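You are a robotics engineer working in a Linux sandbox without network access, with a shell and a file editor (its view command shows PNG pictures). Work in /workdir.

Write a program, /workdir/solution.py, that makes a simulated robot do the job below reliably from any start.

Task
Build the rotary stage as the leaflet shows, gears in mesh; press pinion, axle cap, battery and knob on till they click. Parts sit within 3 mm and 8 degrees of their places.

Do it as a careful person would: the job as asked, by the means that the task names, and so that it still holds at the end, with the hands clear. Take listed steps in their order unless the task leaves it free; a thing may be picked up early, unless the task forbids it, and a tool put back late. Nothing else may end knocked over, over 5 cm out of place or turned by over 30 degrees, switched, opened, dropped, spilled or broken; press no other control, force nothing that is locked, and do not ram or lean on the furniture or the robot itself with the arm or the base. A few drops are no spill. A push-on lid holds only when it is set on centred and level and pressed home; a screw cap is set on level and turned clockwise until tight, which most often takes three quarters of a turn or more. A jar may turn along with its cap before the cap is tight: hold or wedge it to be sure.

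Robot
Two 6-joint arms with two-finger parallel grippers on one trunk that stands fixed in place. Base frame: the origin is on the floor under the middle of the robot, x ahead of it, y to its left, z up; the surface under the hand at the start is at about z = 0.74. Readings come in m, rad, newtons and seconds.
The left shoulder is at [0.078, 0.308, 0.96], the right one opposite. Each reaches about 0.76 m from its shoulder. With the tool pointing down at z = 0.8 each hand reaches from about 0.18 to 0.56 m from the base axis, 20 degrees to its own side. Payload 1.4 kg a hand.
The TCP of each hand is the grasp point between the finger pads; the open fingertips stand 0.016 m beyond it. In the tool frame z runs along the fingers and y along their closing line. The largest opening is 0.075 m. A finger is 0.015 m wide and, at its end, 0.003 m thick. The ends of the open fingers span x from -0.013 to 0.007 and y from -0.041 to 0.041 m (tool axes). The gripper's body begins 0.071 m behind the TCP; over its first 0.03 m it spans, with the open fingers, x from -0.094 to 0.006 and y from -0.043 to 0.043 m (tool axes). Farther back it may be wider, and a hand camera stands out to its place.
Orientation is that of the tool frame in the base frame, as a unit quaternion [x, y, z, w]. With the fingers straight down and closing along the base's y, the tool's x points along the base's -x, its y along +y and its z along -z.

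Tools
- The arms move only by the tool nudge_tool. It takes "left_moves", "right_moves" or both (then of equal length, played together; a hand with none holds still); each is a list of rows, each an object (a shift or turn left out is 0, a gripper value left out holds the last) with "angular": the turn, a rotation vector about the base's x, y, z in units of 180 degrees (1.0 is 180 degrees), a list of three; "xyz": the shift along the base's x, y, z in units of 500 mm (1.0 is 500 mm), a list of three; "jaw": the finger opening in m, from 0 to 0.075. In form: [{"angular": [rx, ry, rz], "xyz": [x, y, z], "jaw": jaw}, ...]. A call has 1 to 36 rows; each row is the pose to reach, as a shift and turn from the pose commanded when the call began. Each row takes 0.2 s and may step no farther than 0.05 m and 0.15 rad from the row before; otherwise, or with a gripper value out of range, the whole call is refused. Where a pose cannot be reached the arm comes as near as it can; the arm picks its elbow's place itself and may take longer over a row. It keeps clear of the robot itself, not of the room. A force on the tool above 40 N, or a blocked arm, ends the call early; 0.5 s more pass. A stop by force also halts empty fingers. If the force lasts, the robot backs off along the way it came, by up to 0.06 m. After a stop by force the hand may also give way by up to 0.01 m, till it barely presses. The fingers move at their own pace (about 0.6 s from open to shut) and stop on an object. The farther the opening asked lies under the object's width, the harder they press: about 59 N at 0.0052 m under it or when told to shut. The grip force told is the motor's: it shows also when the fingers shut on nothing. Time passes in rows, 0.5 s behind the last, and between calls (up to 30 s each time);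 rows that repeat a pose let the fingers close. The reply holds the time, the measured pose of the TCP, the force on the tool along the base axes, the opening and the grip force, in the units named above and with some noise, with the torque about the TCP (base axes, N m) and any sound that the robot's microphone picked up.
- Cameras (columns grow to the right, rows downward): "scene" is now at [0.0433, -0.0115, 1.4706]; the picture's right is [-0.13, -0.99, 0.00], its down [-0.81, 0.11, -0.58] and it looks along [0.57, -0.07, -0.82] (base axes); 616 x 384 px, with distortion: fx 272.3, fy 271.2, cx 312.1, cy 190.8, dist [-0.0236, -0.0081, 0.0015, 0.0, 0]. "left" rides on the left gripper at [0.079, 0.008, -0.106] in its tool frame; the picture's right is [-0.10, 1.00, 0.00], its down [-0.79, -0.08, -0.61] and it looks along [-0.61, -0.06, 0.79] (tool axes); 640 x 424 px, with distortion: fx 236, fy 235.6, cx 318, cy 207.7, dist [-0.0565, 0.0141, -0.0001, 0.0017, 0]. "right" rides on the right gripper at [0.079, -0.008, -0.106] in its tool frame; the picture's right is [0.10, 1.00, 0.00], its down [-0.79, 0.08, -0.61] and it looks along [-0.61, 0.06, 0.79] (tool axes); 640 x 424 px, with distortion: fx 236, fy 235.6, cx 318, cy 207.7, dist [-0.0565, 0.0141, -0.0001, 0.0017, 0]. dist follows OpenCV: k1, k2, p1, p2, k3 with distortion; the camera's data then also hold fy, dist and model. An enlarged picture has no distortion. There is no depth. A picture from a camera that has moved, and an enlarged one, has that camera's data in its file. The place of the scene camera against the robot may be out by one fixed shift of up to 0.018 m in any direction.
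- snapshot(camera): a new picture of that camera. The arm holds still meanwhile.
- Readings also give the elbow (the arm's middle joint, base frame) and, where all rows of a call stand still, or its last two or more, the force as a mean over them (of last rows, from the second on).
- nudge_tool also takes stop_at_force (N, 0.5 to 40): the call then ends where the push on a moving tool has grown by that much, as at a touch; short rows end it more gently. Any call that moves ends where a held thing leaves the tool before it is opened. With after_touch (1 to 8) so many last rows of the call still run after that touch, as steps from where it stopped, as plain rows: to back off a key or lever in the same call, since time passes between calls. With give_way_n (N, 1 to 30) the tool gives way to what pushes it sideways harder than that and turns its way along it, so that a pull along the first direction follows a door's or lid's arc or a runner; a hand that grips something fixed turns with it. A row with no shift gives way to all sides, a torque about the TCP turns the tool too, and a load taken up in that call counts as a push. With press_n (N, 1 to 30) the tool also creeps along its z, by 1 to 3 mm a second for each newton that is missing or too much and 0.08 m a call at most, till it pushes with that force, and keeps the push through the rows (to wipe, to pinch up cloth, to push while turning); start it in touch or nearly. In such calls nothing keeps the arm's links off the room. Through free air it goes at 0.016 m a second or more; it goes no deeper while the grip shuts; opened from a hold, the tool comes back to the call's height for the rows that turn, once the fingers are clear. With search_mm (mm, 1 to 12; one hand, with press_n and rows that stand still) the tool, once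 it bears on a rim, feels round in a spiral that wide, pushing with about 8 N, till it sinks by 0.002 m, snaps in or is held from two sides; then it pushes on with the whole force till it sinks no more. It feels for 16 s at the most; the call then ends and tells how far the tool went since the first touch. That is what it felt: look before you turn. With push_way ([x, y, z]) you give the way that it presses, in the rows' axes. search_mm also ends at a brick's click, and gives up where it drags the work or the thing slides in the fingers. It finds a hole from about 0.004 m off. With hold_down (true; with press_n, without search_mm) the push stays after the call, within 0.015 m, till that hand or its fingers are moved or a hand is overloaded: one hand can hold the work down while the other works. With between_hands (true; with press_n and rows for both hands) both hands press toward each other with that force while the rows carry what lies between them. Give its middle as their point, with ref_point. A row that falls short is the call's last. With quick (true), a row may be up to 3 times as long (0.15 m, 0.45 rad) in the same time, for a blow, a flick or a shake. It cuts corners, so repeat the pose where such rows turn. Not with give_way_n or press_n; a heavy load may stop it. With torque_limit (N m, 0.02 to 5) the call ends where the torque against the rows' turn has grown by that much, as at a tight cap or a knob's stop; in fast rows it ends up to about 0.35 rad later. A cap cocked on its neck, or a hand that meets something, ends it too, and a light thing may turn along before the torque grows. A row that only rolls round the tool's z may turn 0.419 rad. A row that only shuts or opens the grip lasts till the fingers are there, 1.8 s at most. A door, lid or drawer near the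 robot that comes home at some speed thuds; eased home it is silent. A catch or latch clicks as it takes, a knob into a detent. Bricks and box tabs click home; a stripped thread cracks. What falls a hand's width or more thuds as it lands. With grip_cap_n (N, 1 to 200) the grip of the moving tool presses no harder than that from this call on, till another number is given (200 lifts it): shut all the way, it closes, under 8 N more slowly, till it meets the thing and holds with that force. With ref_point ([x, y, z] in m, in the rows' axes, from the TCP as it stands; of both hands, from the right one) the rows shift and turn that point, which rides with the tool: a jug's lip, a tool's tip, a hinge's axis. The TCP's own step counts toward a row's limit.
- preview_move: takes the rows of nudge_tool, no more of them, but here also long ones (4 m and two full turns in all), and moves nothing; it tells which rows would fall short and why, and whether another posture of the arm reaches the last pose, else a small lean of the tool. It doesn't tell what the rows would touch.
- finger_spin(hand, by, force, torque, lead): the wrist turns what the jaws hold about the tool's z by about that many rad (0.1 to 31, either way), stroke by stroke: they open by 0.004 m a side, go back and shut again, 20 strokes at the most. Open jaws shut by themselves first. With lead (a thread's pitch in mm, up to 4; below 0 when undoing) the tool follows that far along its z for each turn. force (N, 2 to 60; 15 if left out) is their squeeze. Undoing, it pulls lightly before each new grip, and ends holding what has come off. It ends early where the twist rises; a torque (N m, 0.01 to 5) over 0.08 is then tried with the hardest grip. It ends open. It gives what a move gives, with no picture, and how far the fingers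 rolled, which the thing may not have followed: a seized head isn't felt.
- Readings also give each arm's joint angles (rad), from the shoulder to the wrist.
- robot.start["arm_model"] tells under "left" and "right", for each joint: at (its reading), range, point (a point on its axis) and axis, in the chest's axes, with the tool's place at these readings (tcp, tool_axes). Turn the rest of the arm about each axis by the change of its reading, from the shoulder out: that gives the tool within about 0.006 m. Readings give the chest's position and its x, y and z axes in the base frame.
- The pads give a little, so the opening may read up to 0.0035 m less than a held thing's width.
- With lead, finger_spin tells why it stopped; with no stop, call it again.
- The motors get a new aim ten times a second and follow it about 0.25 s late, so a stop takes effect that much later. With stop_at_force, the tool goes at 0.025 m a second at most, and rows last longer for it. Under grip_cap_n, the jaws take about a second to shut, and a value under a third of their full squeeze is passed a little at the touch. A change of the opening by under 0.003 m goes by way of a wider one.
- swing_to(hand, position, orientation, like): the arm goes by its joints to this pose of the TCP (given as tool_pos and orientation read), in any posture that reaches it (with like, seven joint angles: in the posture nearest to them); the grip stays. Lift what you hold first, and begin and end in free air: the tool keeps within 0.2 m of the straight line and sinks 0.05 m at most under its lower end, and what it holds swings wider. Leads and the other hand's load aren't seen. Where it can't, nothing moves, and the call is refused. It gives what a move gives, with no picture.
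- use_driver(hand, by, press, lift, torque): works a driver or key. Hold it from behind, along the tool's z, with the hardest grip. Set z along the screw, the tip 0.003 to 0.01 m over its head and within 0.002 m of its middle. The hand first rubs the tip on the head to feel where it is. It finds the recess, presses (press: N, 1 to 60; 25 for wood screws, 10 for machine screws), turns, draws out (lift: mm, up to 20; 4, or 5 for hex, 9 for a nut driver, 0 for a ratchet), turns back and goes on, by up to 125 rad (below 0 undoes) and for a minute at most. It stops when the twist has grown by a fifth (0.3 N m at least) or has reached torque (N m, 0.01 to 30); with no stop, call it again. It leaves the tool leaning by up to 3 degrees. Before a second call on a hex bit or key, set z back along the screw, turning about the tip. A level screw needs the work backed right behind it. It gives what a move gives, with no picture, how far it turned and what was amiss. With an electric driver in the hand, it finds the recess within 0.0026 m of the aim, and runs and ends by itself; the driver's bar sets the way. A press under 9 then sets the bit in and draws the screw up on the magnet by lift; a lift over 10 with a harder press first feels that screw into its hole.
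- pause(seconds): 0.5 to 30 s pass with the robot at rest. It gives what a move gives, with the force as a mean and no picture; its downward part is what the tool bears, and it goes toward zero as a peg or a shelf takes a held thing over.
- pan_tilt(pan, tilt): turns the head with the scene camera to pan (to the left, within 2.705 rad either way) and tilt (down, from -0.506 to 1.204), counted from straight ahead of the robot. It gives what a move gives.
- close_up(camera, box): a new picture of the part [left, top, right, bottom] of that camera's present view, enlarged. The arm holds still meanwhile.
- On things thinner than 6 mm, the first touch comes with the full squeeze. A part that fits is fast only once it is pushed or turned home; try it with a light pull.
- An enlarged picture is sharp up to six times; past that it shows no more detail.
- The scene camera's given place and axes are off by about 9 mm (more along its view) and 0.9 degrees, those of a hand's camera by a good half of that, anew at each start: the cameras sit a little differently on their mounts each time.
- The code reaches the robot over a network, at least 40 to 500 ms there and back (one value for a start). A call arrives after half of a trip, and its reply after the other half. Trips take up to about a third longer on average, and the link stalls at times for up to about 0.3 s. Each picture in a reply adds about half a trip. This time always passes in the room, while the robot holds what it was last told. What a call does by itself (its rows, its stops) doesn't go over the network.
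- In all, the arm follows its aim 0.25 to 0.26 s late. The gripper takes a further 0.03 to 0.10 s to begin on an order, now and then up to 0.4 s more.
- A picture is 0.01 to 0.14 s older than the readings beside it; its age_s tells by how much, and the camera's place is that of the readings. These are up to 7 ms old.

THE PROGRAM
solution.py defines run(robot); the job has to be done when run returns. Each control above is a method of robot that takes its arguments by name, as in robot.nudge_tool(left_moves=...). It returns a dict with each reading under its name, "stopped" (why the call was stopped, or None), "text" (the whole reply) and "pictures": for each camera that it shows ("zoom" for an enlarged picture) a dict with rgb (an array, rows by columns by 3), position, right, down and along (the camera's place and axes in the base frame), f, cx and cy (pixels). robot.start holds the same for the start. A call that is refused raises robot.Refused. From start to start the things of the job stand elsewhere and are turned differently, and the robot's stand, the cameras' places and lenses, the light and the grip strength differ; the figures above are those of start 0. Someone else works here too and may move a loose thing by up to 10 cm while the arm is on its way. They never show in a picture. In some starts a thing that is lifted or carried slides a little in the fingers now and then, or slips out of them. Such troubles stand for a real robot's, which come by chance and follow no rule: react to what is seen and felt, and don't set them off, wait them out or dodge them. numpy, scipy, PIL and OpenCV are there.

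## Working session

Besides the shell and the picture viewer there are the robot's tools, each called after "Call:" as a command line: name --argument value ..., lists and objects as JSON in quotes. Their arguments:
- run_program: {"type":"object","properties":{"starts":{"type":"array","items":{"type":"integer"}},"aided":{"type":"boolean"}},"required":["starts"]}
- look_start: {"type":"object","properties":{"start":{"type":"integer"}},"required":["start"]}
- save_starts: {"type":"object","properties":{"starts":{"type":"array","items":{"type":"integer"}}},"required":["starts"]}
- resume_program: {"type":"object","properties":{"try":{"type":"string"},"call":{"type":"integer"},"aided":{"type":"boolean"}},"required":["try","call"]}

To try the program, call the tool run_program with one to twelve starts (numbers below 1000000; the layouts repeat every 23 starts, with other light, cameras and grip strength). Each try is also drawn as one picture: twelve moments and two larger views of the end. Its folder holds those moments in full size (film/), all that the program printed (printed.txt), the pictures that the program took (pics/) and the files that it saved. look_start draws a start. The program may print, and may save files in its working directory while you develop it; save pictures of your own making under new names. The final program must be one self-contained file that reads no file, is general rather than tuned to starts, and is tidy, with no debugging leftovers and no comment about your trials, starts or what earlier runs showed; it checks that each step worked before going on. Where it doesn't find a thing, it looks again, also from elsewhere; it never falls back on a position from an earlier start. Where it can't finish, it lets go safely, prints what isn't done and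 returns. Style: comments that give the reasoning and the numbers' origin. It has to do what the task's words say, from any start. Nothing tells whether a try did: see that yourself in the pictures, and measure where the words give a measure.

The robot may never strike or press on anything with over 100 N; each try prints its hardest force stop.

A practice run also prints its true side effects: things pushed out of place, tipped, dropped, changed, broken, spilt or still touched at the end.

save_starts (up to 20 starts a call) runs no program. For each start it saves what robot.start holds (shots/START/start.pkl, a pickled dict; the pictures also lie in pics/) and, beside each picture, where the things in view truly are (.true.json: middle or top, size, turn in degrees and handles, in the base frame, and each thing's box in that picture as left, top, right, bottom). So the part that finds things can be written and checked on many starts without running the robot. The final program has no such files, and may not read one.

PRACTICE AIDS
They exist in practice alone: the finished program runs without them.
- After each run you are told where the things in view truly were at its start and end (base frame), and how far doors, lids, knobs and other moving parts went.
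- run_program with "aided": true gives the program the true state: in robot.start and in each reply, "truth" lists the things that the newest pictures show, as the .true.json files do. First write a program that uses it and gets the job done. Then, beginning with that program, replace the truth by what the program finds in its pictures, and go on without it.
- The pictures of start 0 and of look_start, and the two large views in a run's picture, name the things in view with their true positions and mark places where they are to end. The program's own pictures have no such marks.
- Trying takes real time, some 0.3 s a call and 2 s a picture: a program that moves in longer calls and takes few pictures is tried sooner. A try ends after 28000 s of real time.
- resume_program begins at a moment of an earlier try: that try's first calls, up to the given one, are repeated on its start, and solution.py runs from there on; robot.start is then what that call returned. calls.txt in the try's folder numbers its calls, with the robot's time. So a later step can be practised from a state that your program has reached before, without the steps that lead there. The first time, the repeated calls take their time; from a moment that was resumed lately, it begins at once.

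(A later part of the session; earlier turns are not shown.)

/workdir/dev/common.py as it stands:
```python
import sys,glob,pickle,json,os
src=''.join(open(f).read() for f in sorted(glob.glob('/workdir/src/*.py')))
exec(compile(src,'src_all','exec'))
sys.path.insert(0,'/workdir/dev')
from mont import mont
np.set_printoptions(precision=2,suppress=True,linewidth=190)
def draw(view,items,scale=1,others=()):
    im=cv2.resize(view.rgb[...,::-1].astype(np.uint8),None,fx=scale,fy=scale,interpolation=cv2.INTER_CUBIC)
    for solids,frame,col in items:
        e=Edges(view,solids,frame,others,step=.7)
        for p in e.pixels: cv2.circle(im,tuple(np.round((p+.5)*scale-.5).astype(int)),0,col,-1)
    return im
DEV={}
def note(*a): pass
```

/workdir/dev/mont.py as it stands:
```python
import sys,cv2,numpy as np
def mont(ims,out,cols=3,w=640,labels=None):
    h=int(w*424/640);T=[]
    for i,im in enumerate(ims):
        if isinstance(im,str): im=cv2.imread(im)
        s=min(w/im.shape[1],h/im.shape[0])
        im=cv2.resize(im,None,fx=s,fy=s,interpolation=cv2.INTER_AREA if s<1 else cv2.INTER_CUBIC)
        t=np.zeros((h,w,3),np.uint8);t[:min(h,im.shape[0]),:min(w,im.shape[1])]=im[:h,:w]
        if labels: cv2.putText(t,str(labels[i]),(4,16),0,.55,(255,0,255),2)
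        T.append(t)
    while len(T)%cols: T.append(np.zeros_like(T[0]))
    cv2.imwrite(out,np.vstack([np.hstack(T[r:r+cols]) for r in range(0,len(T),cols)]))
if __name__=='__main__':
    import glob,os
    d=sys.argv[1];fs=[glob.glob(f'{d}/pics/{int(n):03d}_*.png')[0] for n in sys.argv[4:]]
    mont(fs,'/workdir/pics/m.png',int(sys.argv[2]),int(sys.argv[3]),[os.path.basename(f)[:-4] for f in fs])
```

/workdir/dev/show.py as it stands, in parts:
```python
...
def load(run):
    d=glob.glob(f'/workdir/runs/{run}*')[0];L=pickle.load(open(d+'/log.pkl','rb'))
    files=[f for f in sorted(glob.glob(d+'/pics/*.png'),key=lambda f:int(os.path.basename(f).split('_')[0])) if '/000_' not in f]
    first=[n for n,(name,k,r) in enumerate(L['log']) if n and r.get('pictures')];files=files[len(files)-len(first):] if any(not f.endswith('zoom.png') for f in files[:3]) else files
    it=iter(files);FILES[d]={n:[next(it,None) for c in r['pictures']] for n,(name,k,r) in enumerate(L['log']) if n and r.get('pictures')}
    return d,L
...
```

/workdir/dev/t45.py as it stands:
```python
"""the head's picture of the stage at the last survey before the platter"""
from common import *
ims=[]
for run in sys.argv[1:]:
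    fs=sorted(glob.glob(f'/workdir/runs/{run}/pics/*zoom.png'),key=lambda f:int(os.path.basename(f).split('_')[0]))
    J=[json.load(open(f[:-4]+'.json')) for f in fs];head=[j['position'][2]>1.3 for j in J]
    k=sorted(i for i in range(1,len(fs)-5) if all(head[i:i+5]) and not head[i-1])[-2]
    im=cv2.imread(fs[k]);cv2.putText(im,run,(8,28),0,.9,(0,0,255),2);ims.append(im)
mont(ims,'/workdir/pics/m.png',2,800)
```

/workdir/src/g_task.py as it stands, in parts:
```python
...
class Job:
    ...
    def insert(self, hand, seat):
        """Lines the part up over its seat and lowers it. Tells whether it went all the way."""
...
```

View /workdir/runs/042_start123/film.png

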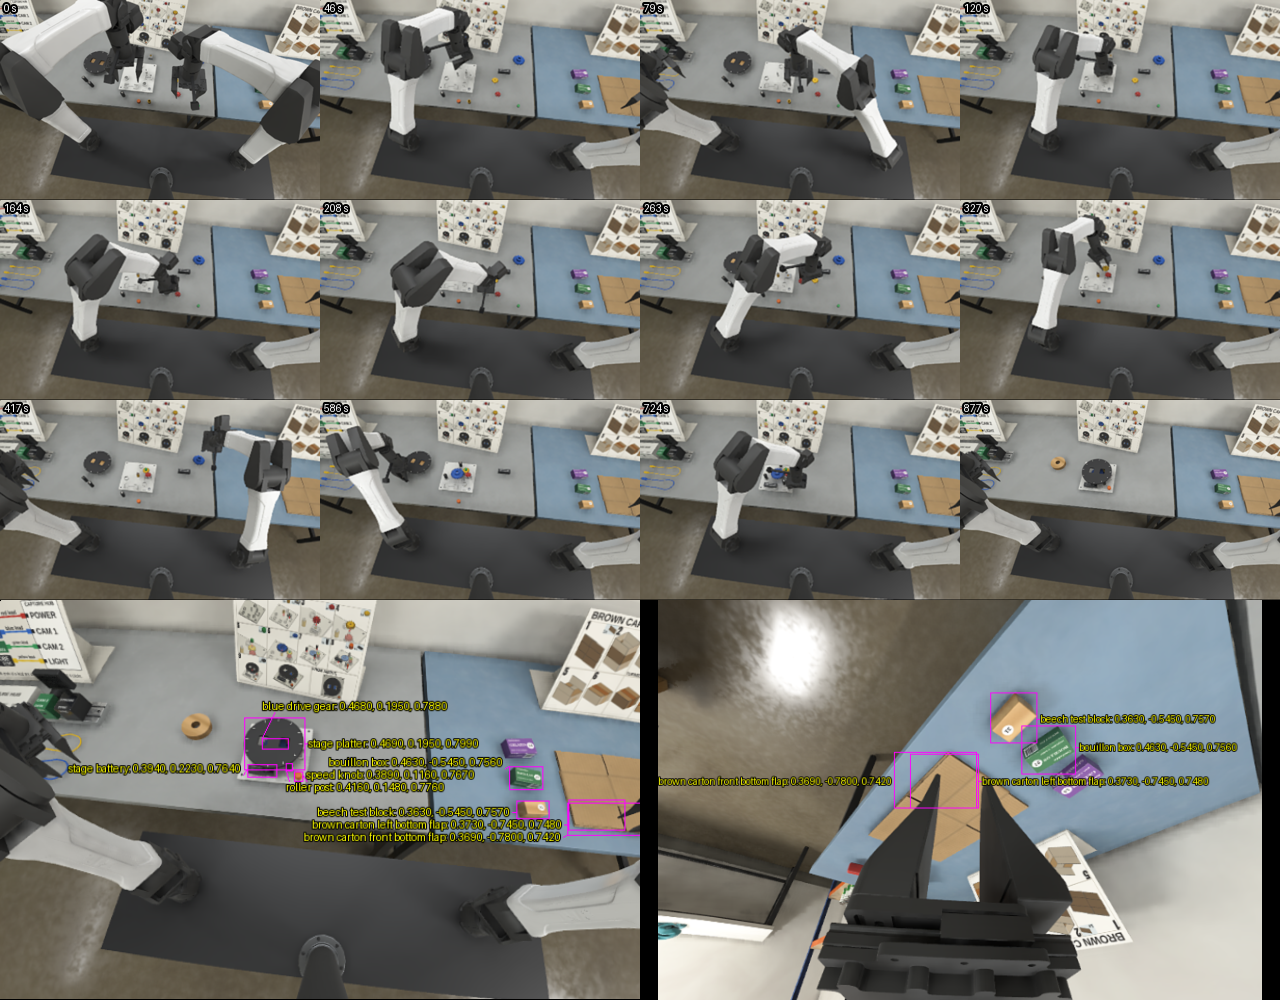

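View /workdir/runs/042_start125/film.png

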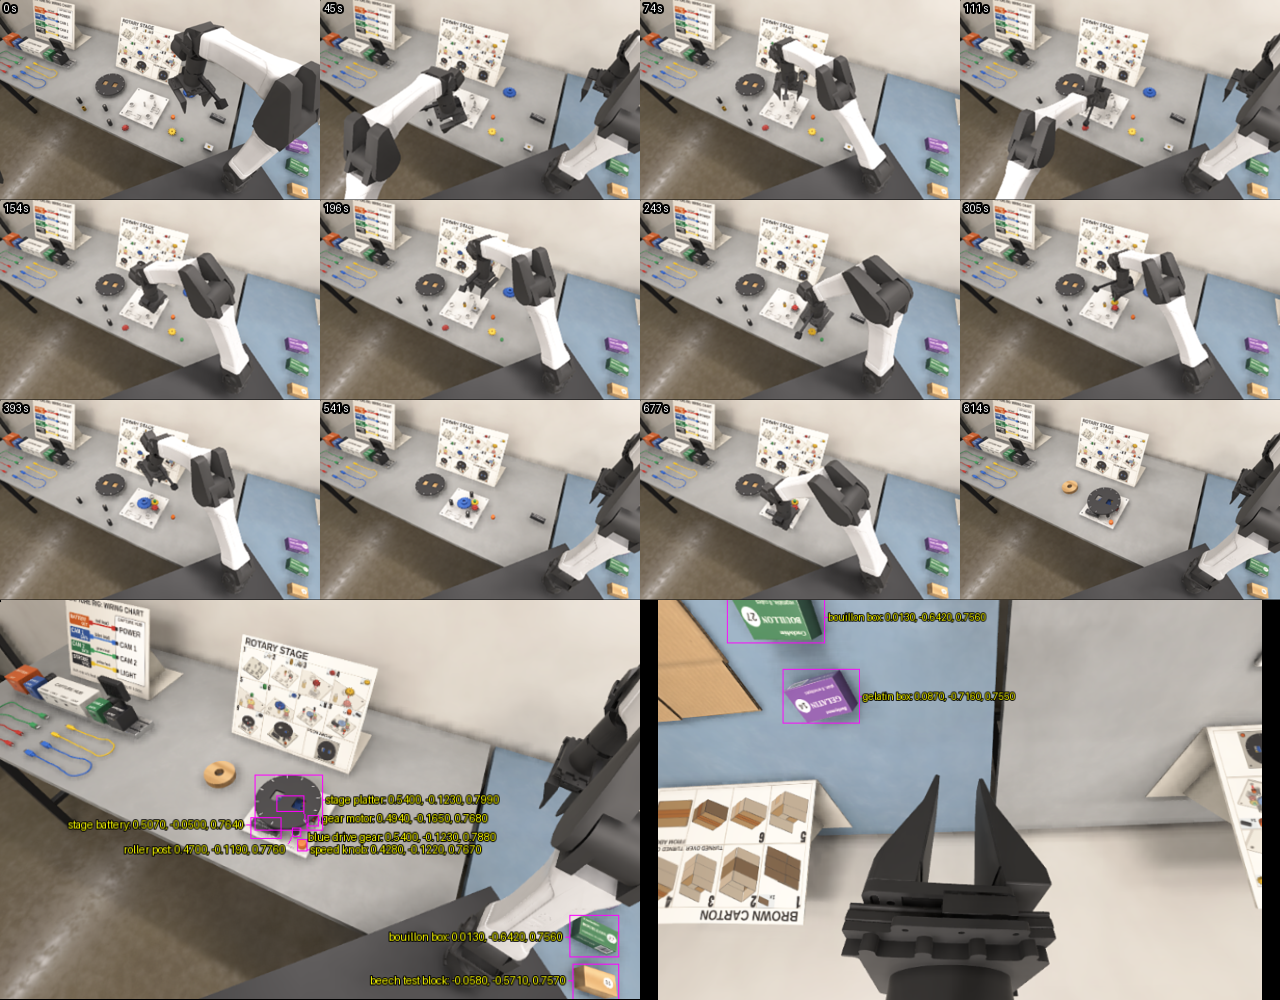

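```bash
cd /workdir && cat dev/t46.py; grep -n -v -E "nudge_tool$|close_up$|snapshot$|pan_tilt$|preview_move$|pause$" runs/042_start123/calls.txt | head; cat > /tmp/t47.py <<'E'
import sys; sys.path.insert(0,'/workdir/dev')
from common import *
def firsts(run):
    fs=sorted(glob.glob(f'/workdir/runs/{run}/pics/*zoom.png'),key=lambda f:int(os.path.basename(f).split('_')[0]))
    J=[json.load(open(f[:-4]+'.json')) for f in fs];head=[j['position'][2]>1.3 for j in J]
    return fs,head
for run in sys.argv[1:]:
    fs,head=firsts(run)
    print(run,''.join('H' if h else '.' for h in head))
E
cd dev && python /tmp/t47.py 042_start123 042_start125 && python t45.py 042_start125 042_start123
```

```text
"""the first hand picture after each survey"""
from common import *
ims=[]
for run in sys.argv[2:]:
    fs=sorted(glob.glob(f'/workdir/runs/{run}/pics/*zoom.png'),key=lambda f:int(os.path.basename(f).split('_')[0]))
    J=[json.load(open(f[:-4]+'.json')) for f in fs];head=[j['position'][2]>1.3 for j in J]
    ks=[i for i in range(14,len(fs)) if not head[i] and all(head[i-5:i])]
    for k in ks[:int(sys.argv[1])]:
        im=cv2.imread(fs[k]);cv2.putText(im,run[-3:]+' '+os.path.basename(fs[k])[:3],(8,50),0,1.8,(0,0,255),3);ims.append(im)
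mont(ims,'/workdir/pics/m.png',8,215)
042_start123 HHHHHH.....................HHHHH....HHHHH..........HHHHH.........HHHHH..........HHHHH..........HHHHH..........HHHHH............HHHHH...........HHHHH...........HHHHH..........HHHHH..........HHHHH...HHHHHHHHHHHHH.....HHHHHH
042_start125 HHHHHH....................HHHHH...........HHHHH.........HHHHH..........HHHHH..........HHHHH..........HHHHH...........HHHHH..........HHHHH..........HHHHH.HHHHHH..........HHHHH.........HHHHH...HHHHH....HHHHHHH
```

View /workdir/pics/m.png

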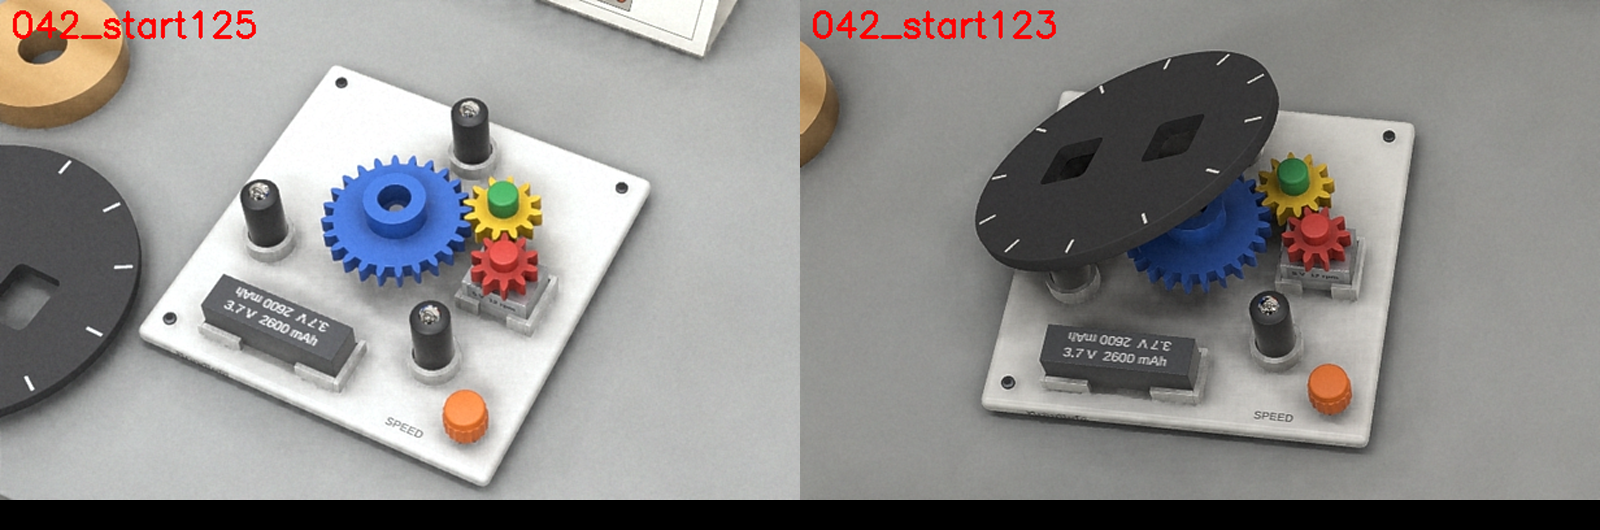

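```bash
cd /workdir/dev && cat > /tmp/t48.py <<'E'
import sys; sys.path.insert(0,'/workdir/dev')
from common import *
def firsts(run):
    fs=sorted(glob.glob(f'/workdir/runs/{run}/pics/*zoom.png'),key=lambda f:int(os.path.basename(f).split('_')[0]))
    J=[json.load(open(f[:-4]+'.json')) for f in fs];head=[j['position'][2]>1.3 for j in J]
    return fs,head
def lab(f,t):
    im=cv2.imread(f);cv2.putText(im,t+' '+os.path.basename(f)[:3],(8,40),0,1.3,(0,0,255),3);return im
fs,h=firsts('042_start123');mont([lab(f,'123') for f in fs[27:42]],'/workdir/pics/m123.png',5,320)
fs,h=firsts('042_start125');s=''.join('H' if x else '.' for x in h);k=s.index('H.H')+1
mont([lab(f,'125') for f in fs[k-5:k+10]],'/workdir/pics/m125.png',5,320)
E
python /tmp/t48.py
```

```text
(no output)
```

```bash
cd /workdir/dev && cat >> /tmp/t48.py <<'E'
fs,h=firsts('042_start123');mont([lab(f,'123') for f in fs[-32:-2]],'/workdir/pics/m123.png',6,270)
fs,h=firsts('042_start125');mont([lab(f,'125') for f in fs[-24:]],'/workdir/pics/m125b.png',6,270)
E
python /tmp/t48.py
```

```text
(no output)
```

View /workdir/pics/m125.png

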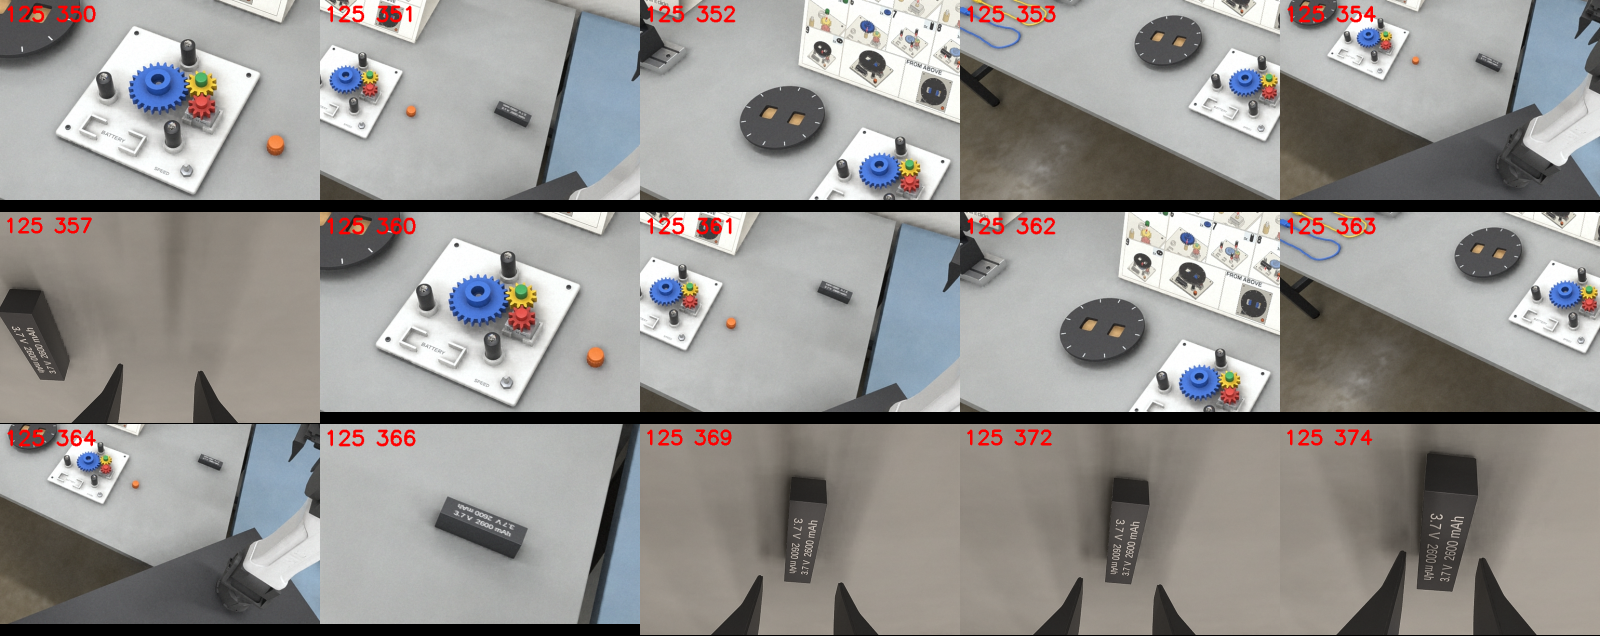

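View /workdir/pics/m123.png

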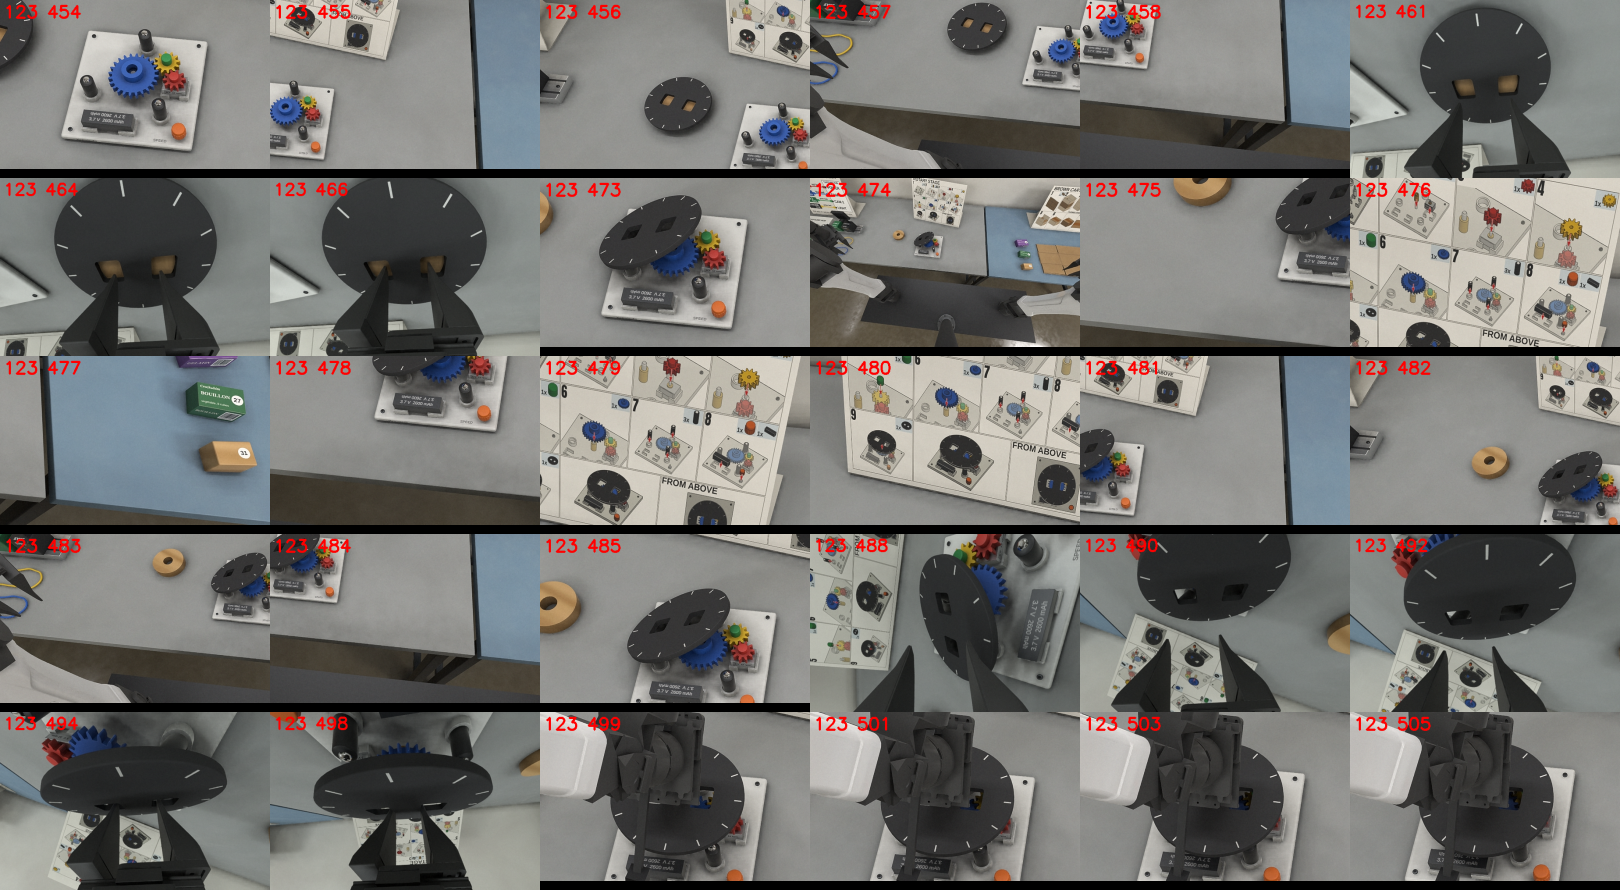

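View /workdir/pics/m125b.png

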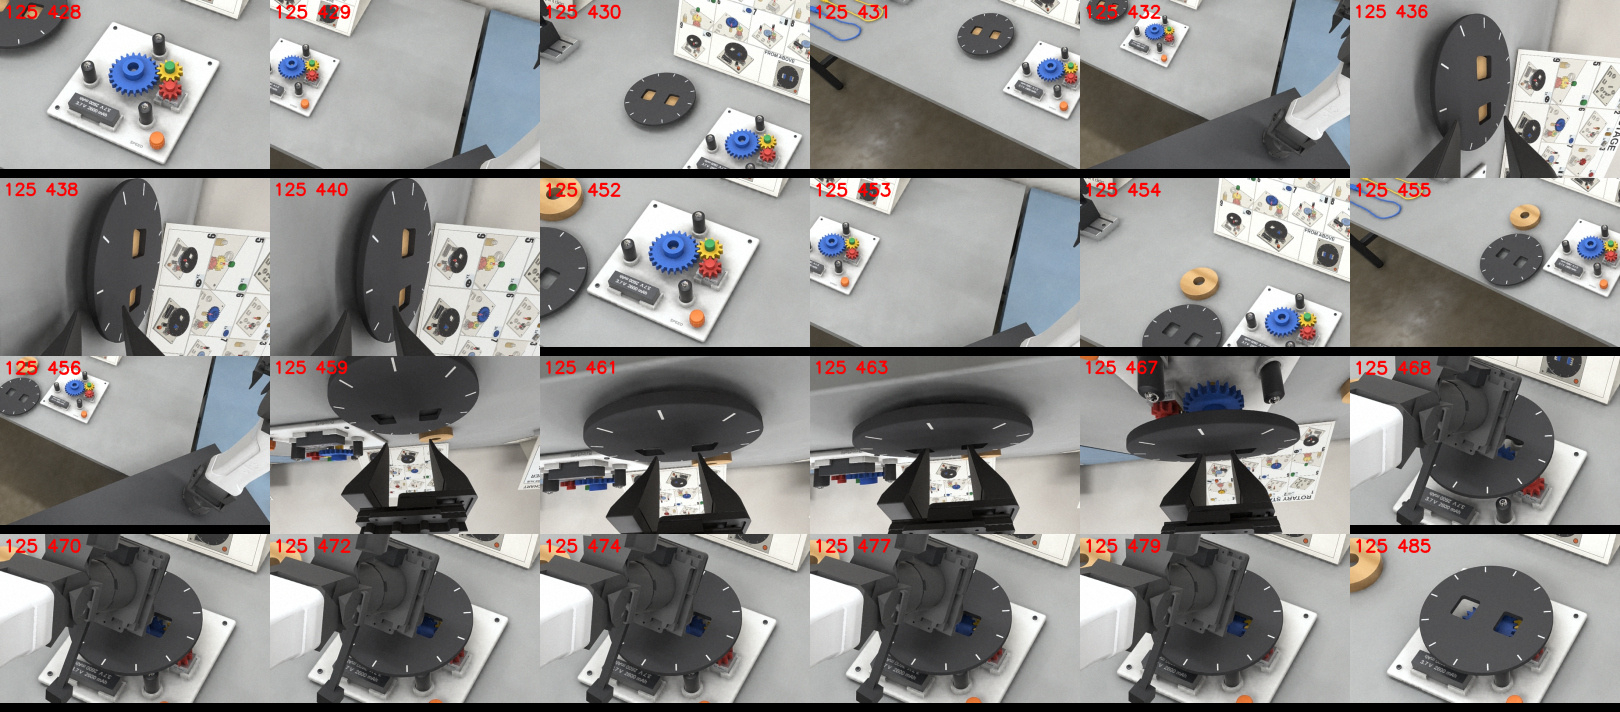

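```bash
cd /workdir && cmp solution.py runs/042_start132/solution.py && echo "final file = tested file"; cat runs/039_start*/printed.txt runs/040_start*/printed.txt runs/042_start*/printed.txt | sort | uniq -c | cut -c1-220; for d in runs/039_start* runs/040_start* runs/042_start*; do grep -q -E "doesn't show|not found|can't find|isn't" $d/printed.txt && echo -n "${d##*start} "; done; echo
```

```text
final file = tested file
     33 The rotary stage is built.
      1 the gear is not in the fingers as it should be; looking again
      1 the left arm falls short of the motor; looking again
      1 the left arm was stopped on its way: stopped in row 17 (left hand): the held thing left the tool; the commanded pose is now the measured one; looking again
      2 the left camera doesn't show the bush where it was; looking again
      1 the left camera doesn't show the motor where it was; looking again
      1 the motor is nowhere to be seen; looking again
      1 the right arm was stopped on its way: stopped in row 11 (right hand): the held thing left the tool; the commanded pose is now the measured one; looking again
      1 the right arm was stopped on its way: stopped in row 16 (right hand): the held thing left the tool; the commanded pose is now the measured one; looking again
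      1 the right camera doesn't show the battery where it was; looking again
      1 the right camera doesn't show the gear where it was; looking again
      2 the right camera doesn't show the idler where it was; looking again
      1 the right camera doesn't show the knob where it was; looking again
      2 the right camera doesn't show the motor where it was; looking again
105 108 110 114 117 118 120 121 125 
```

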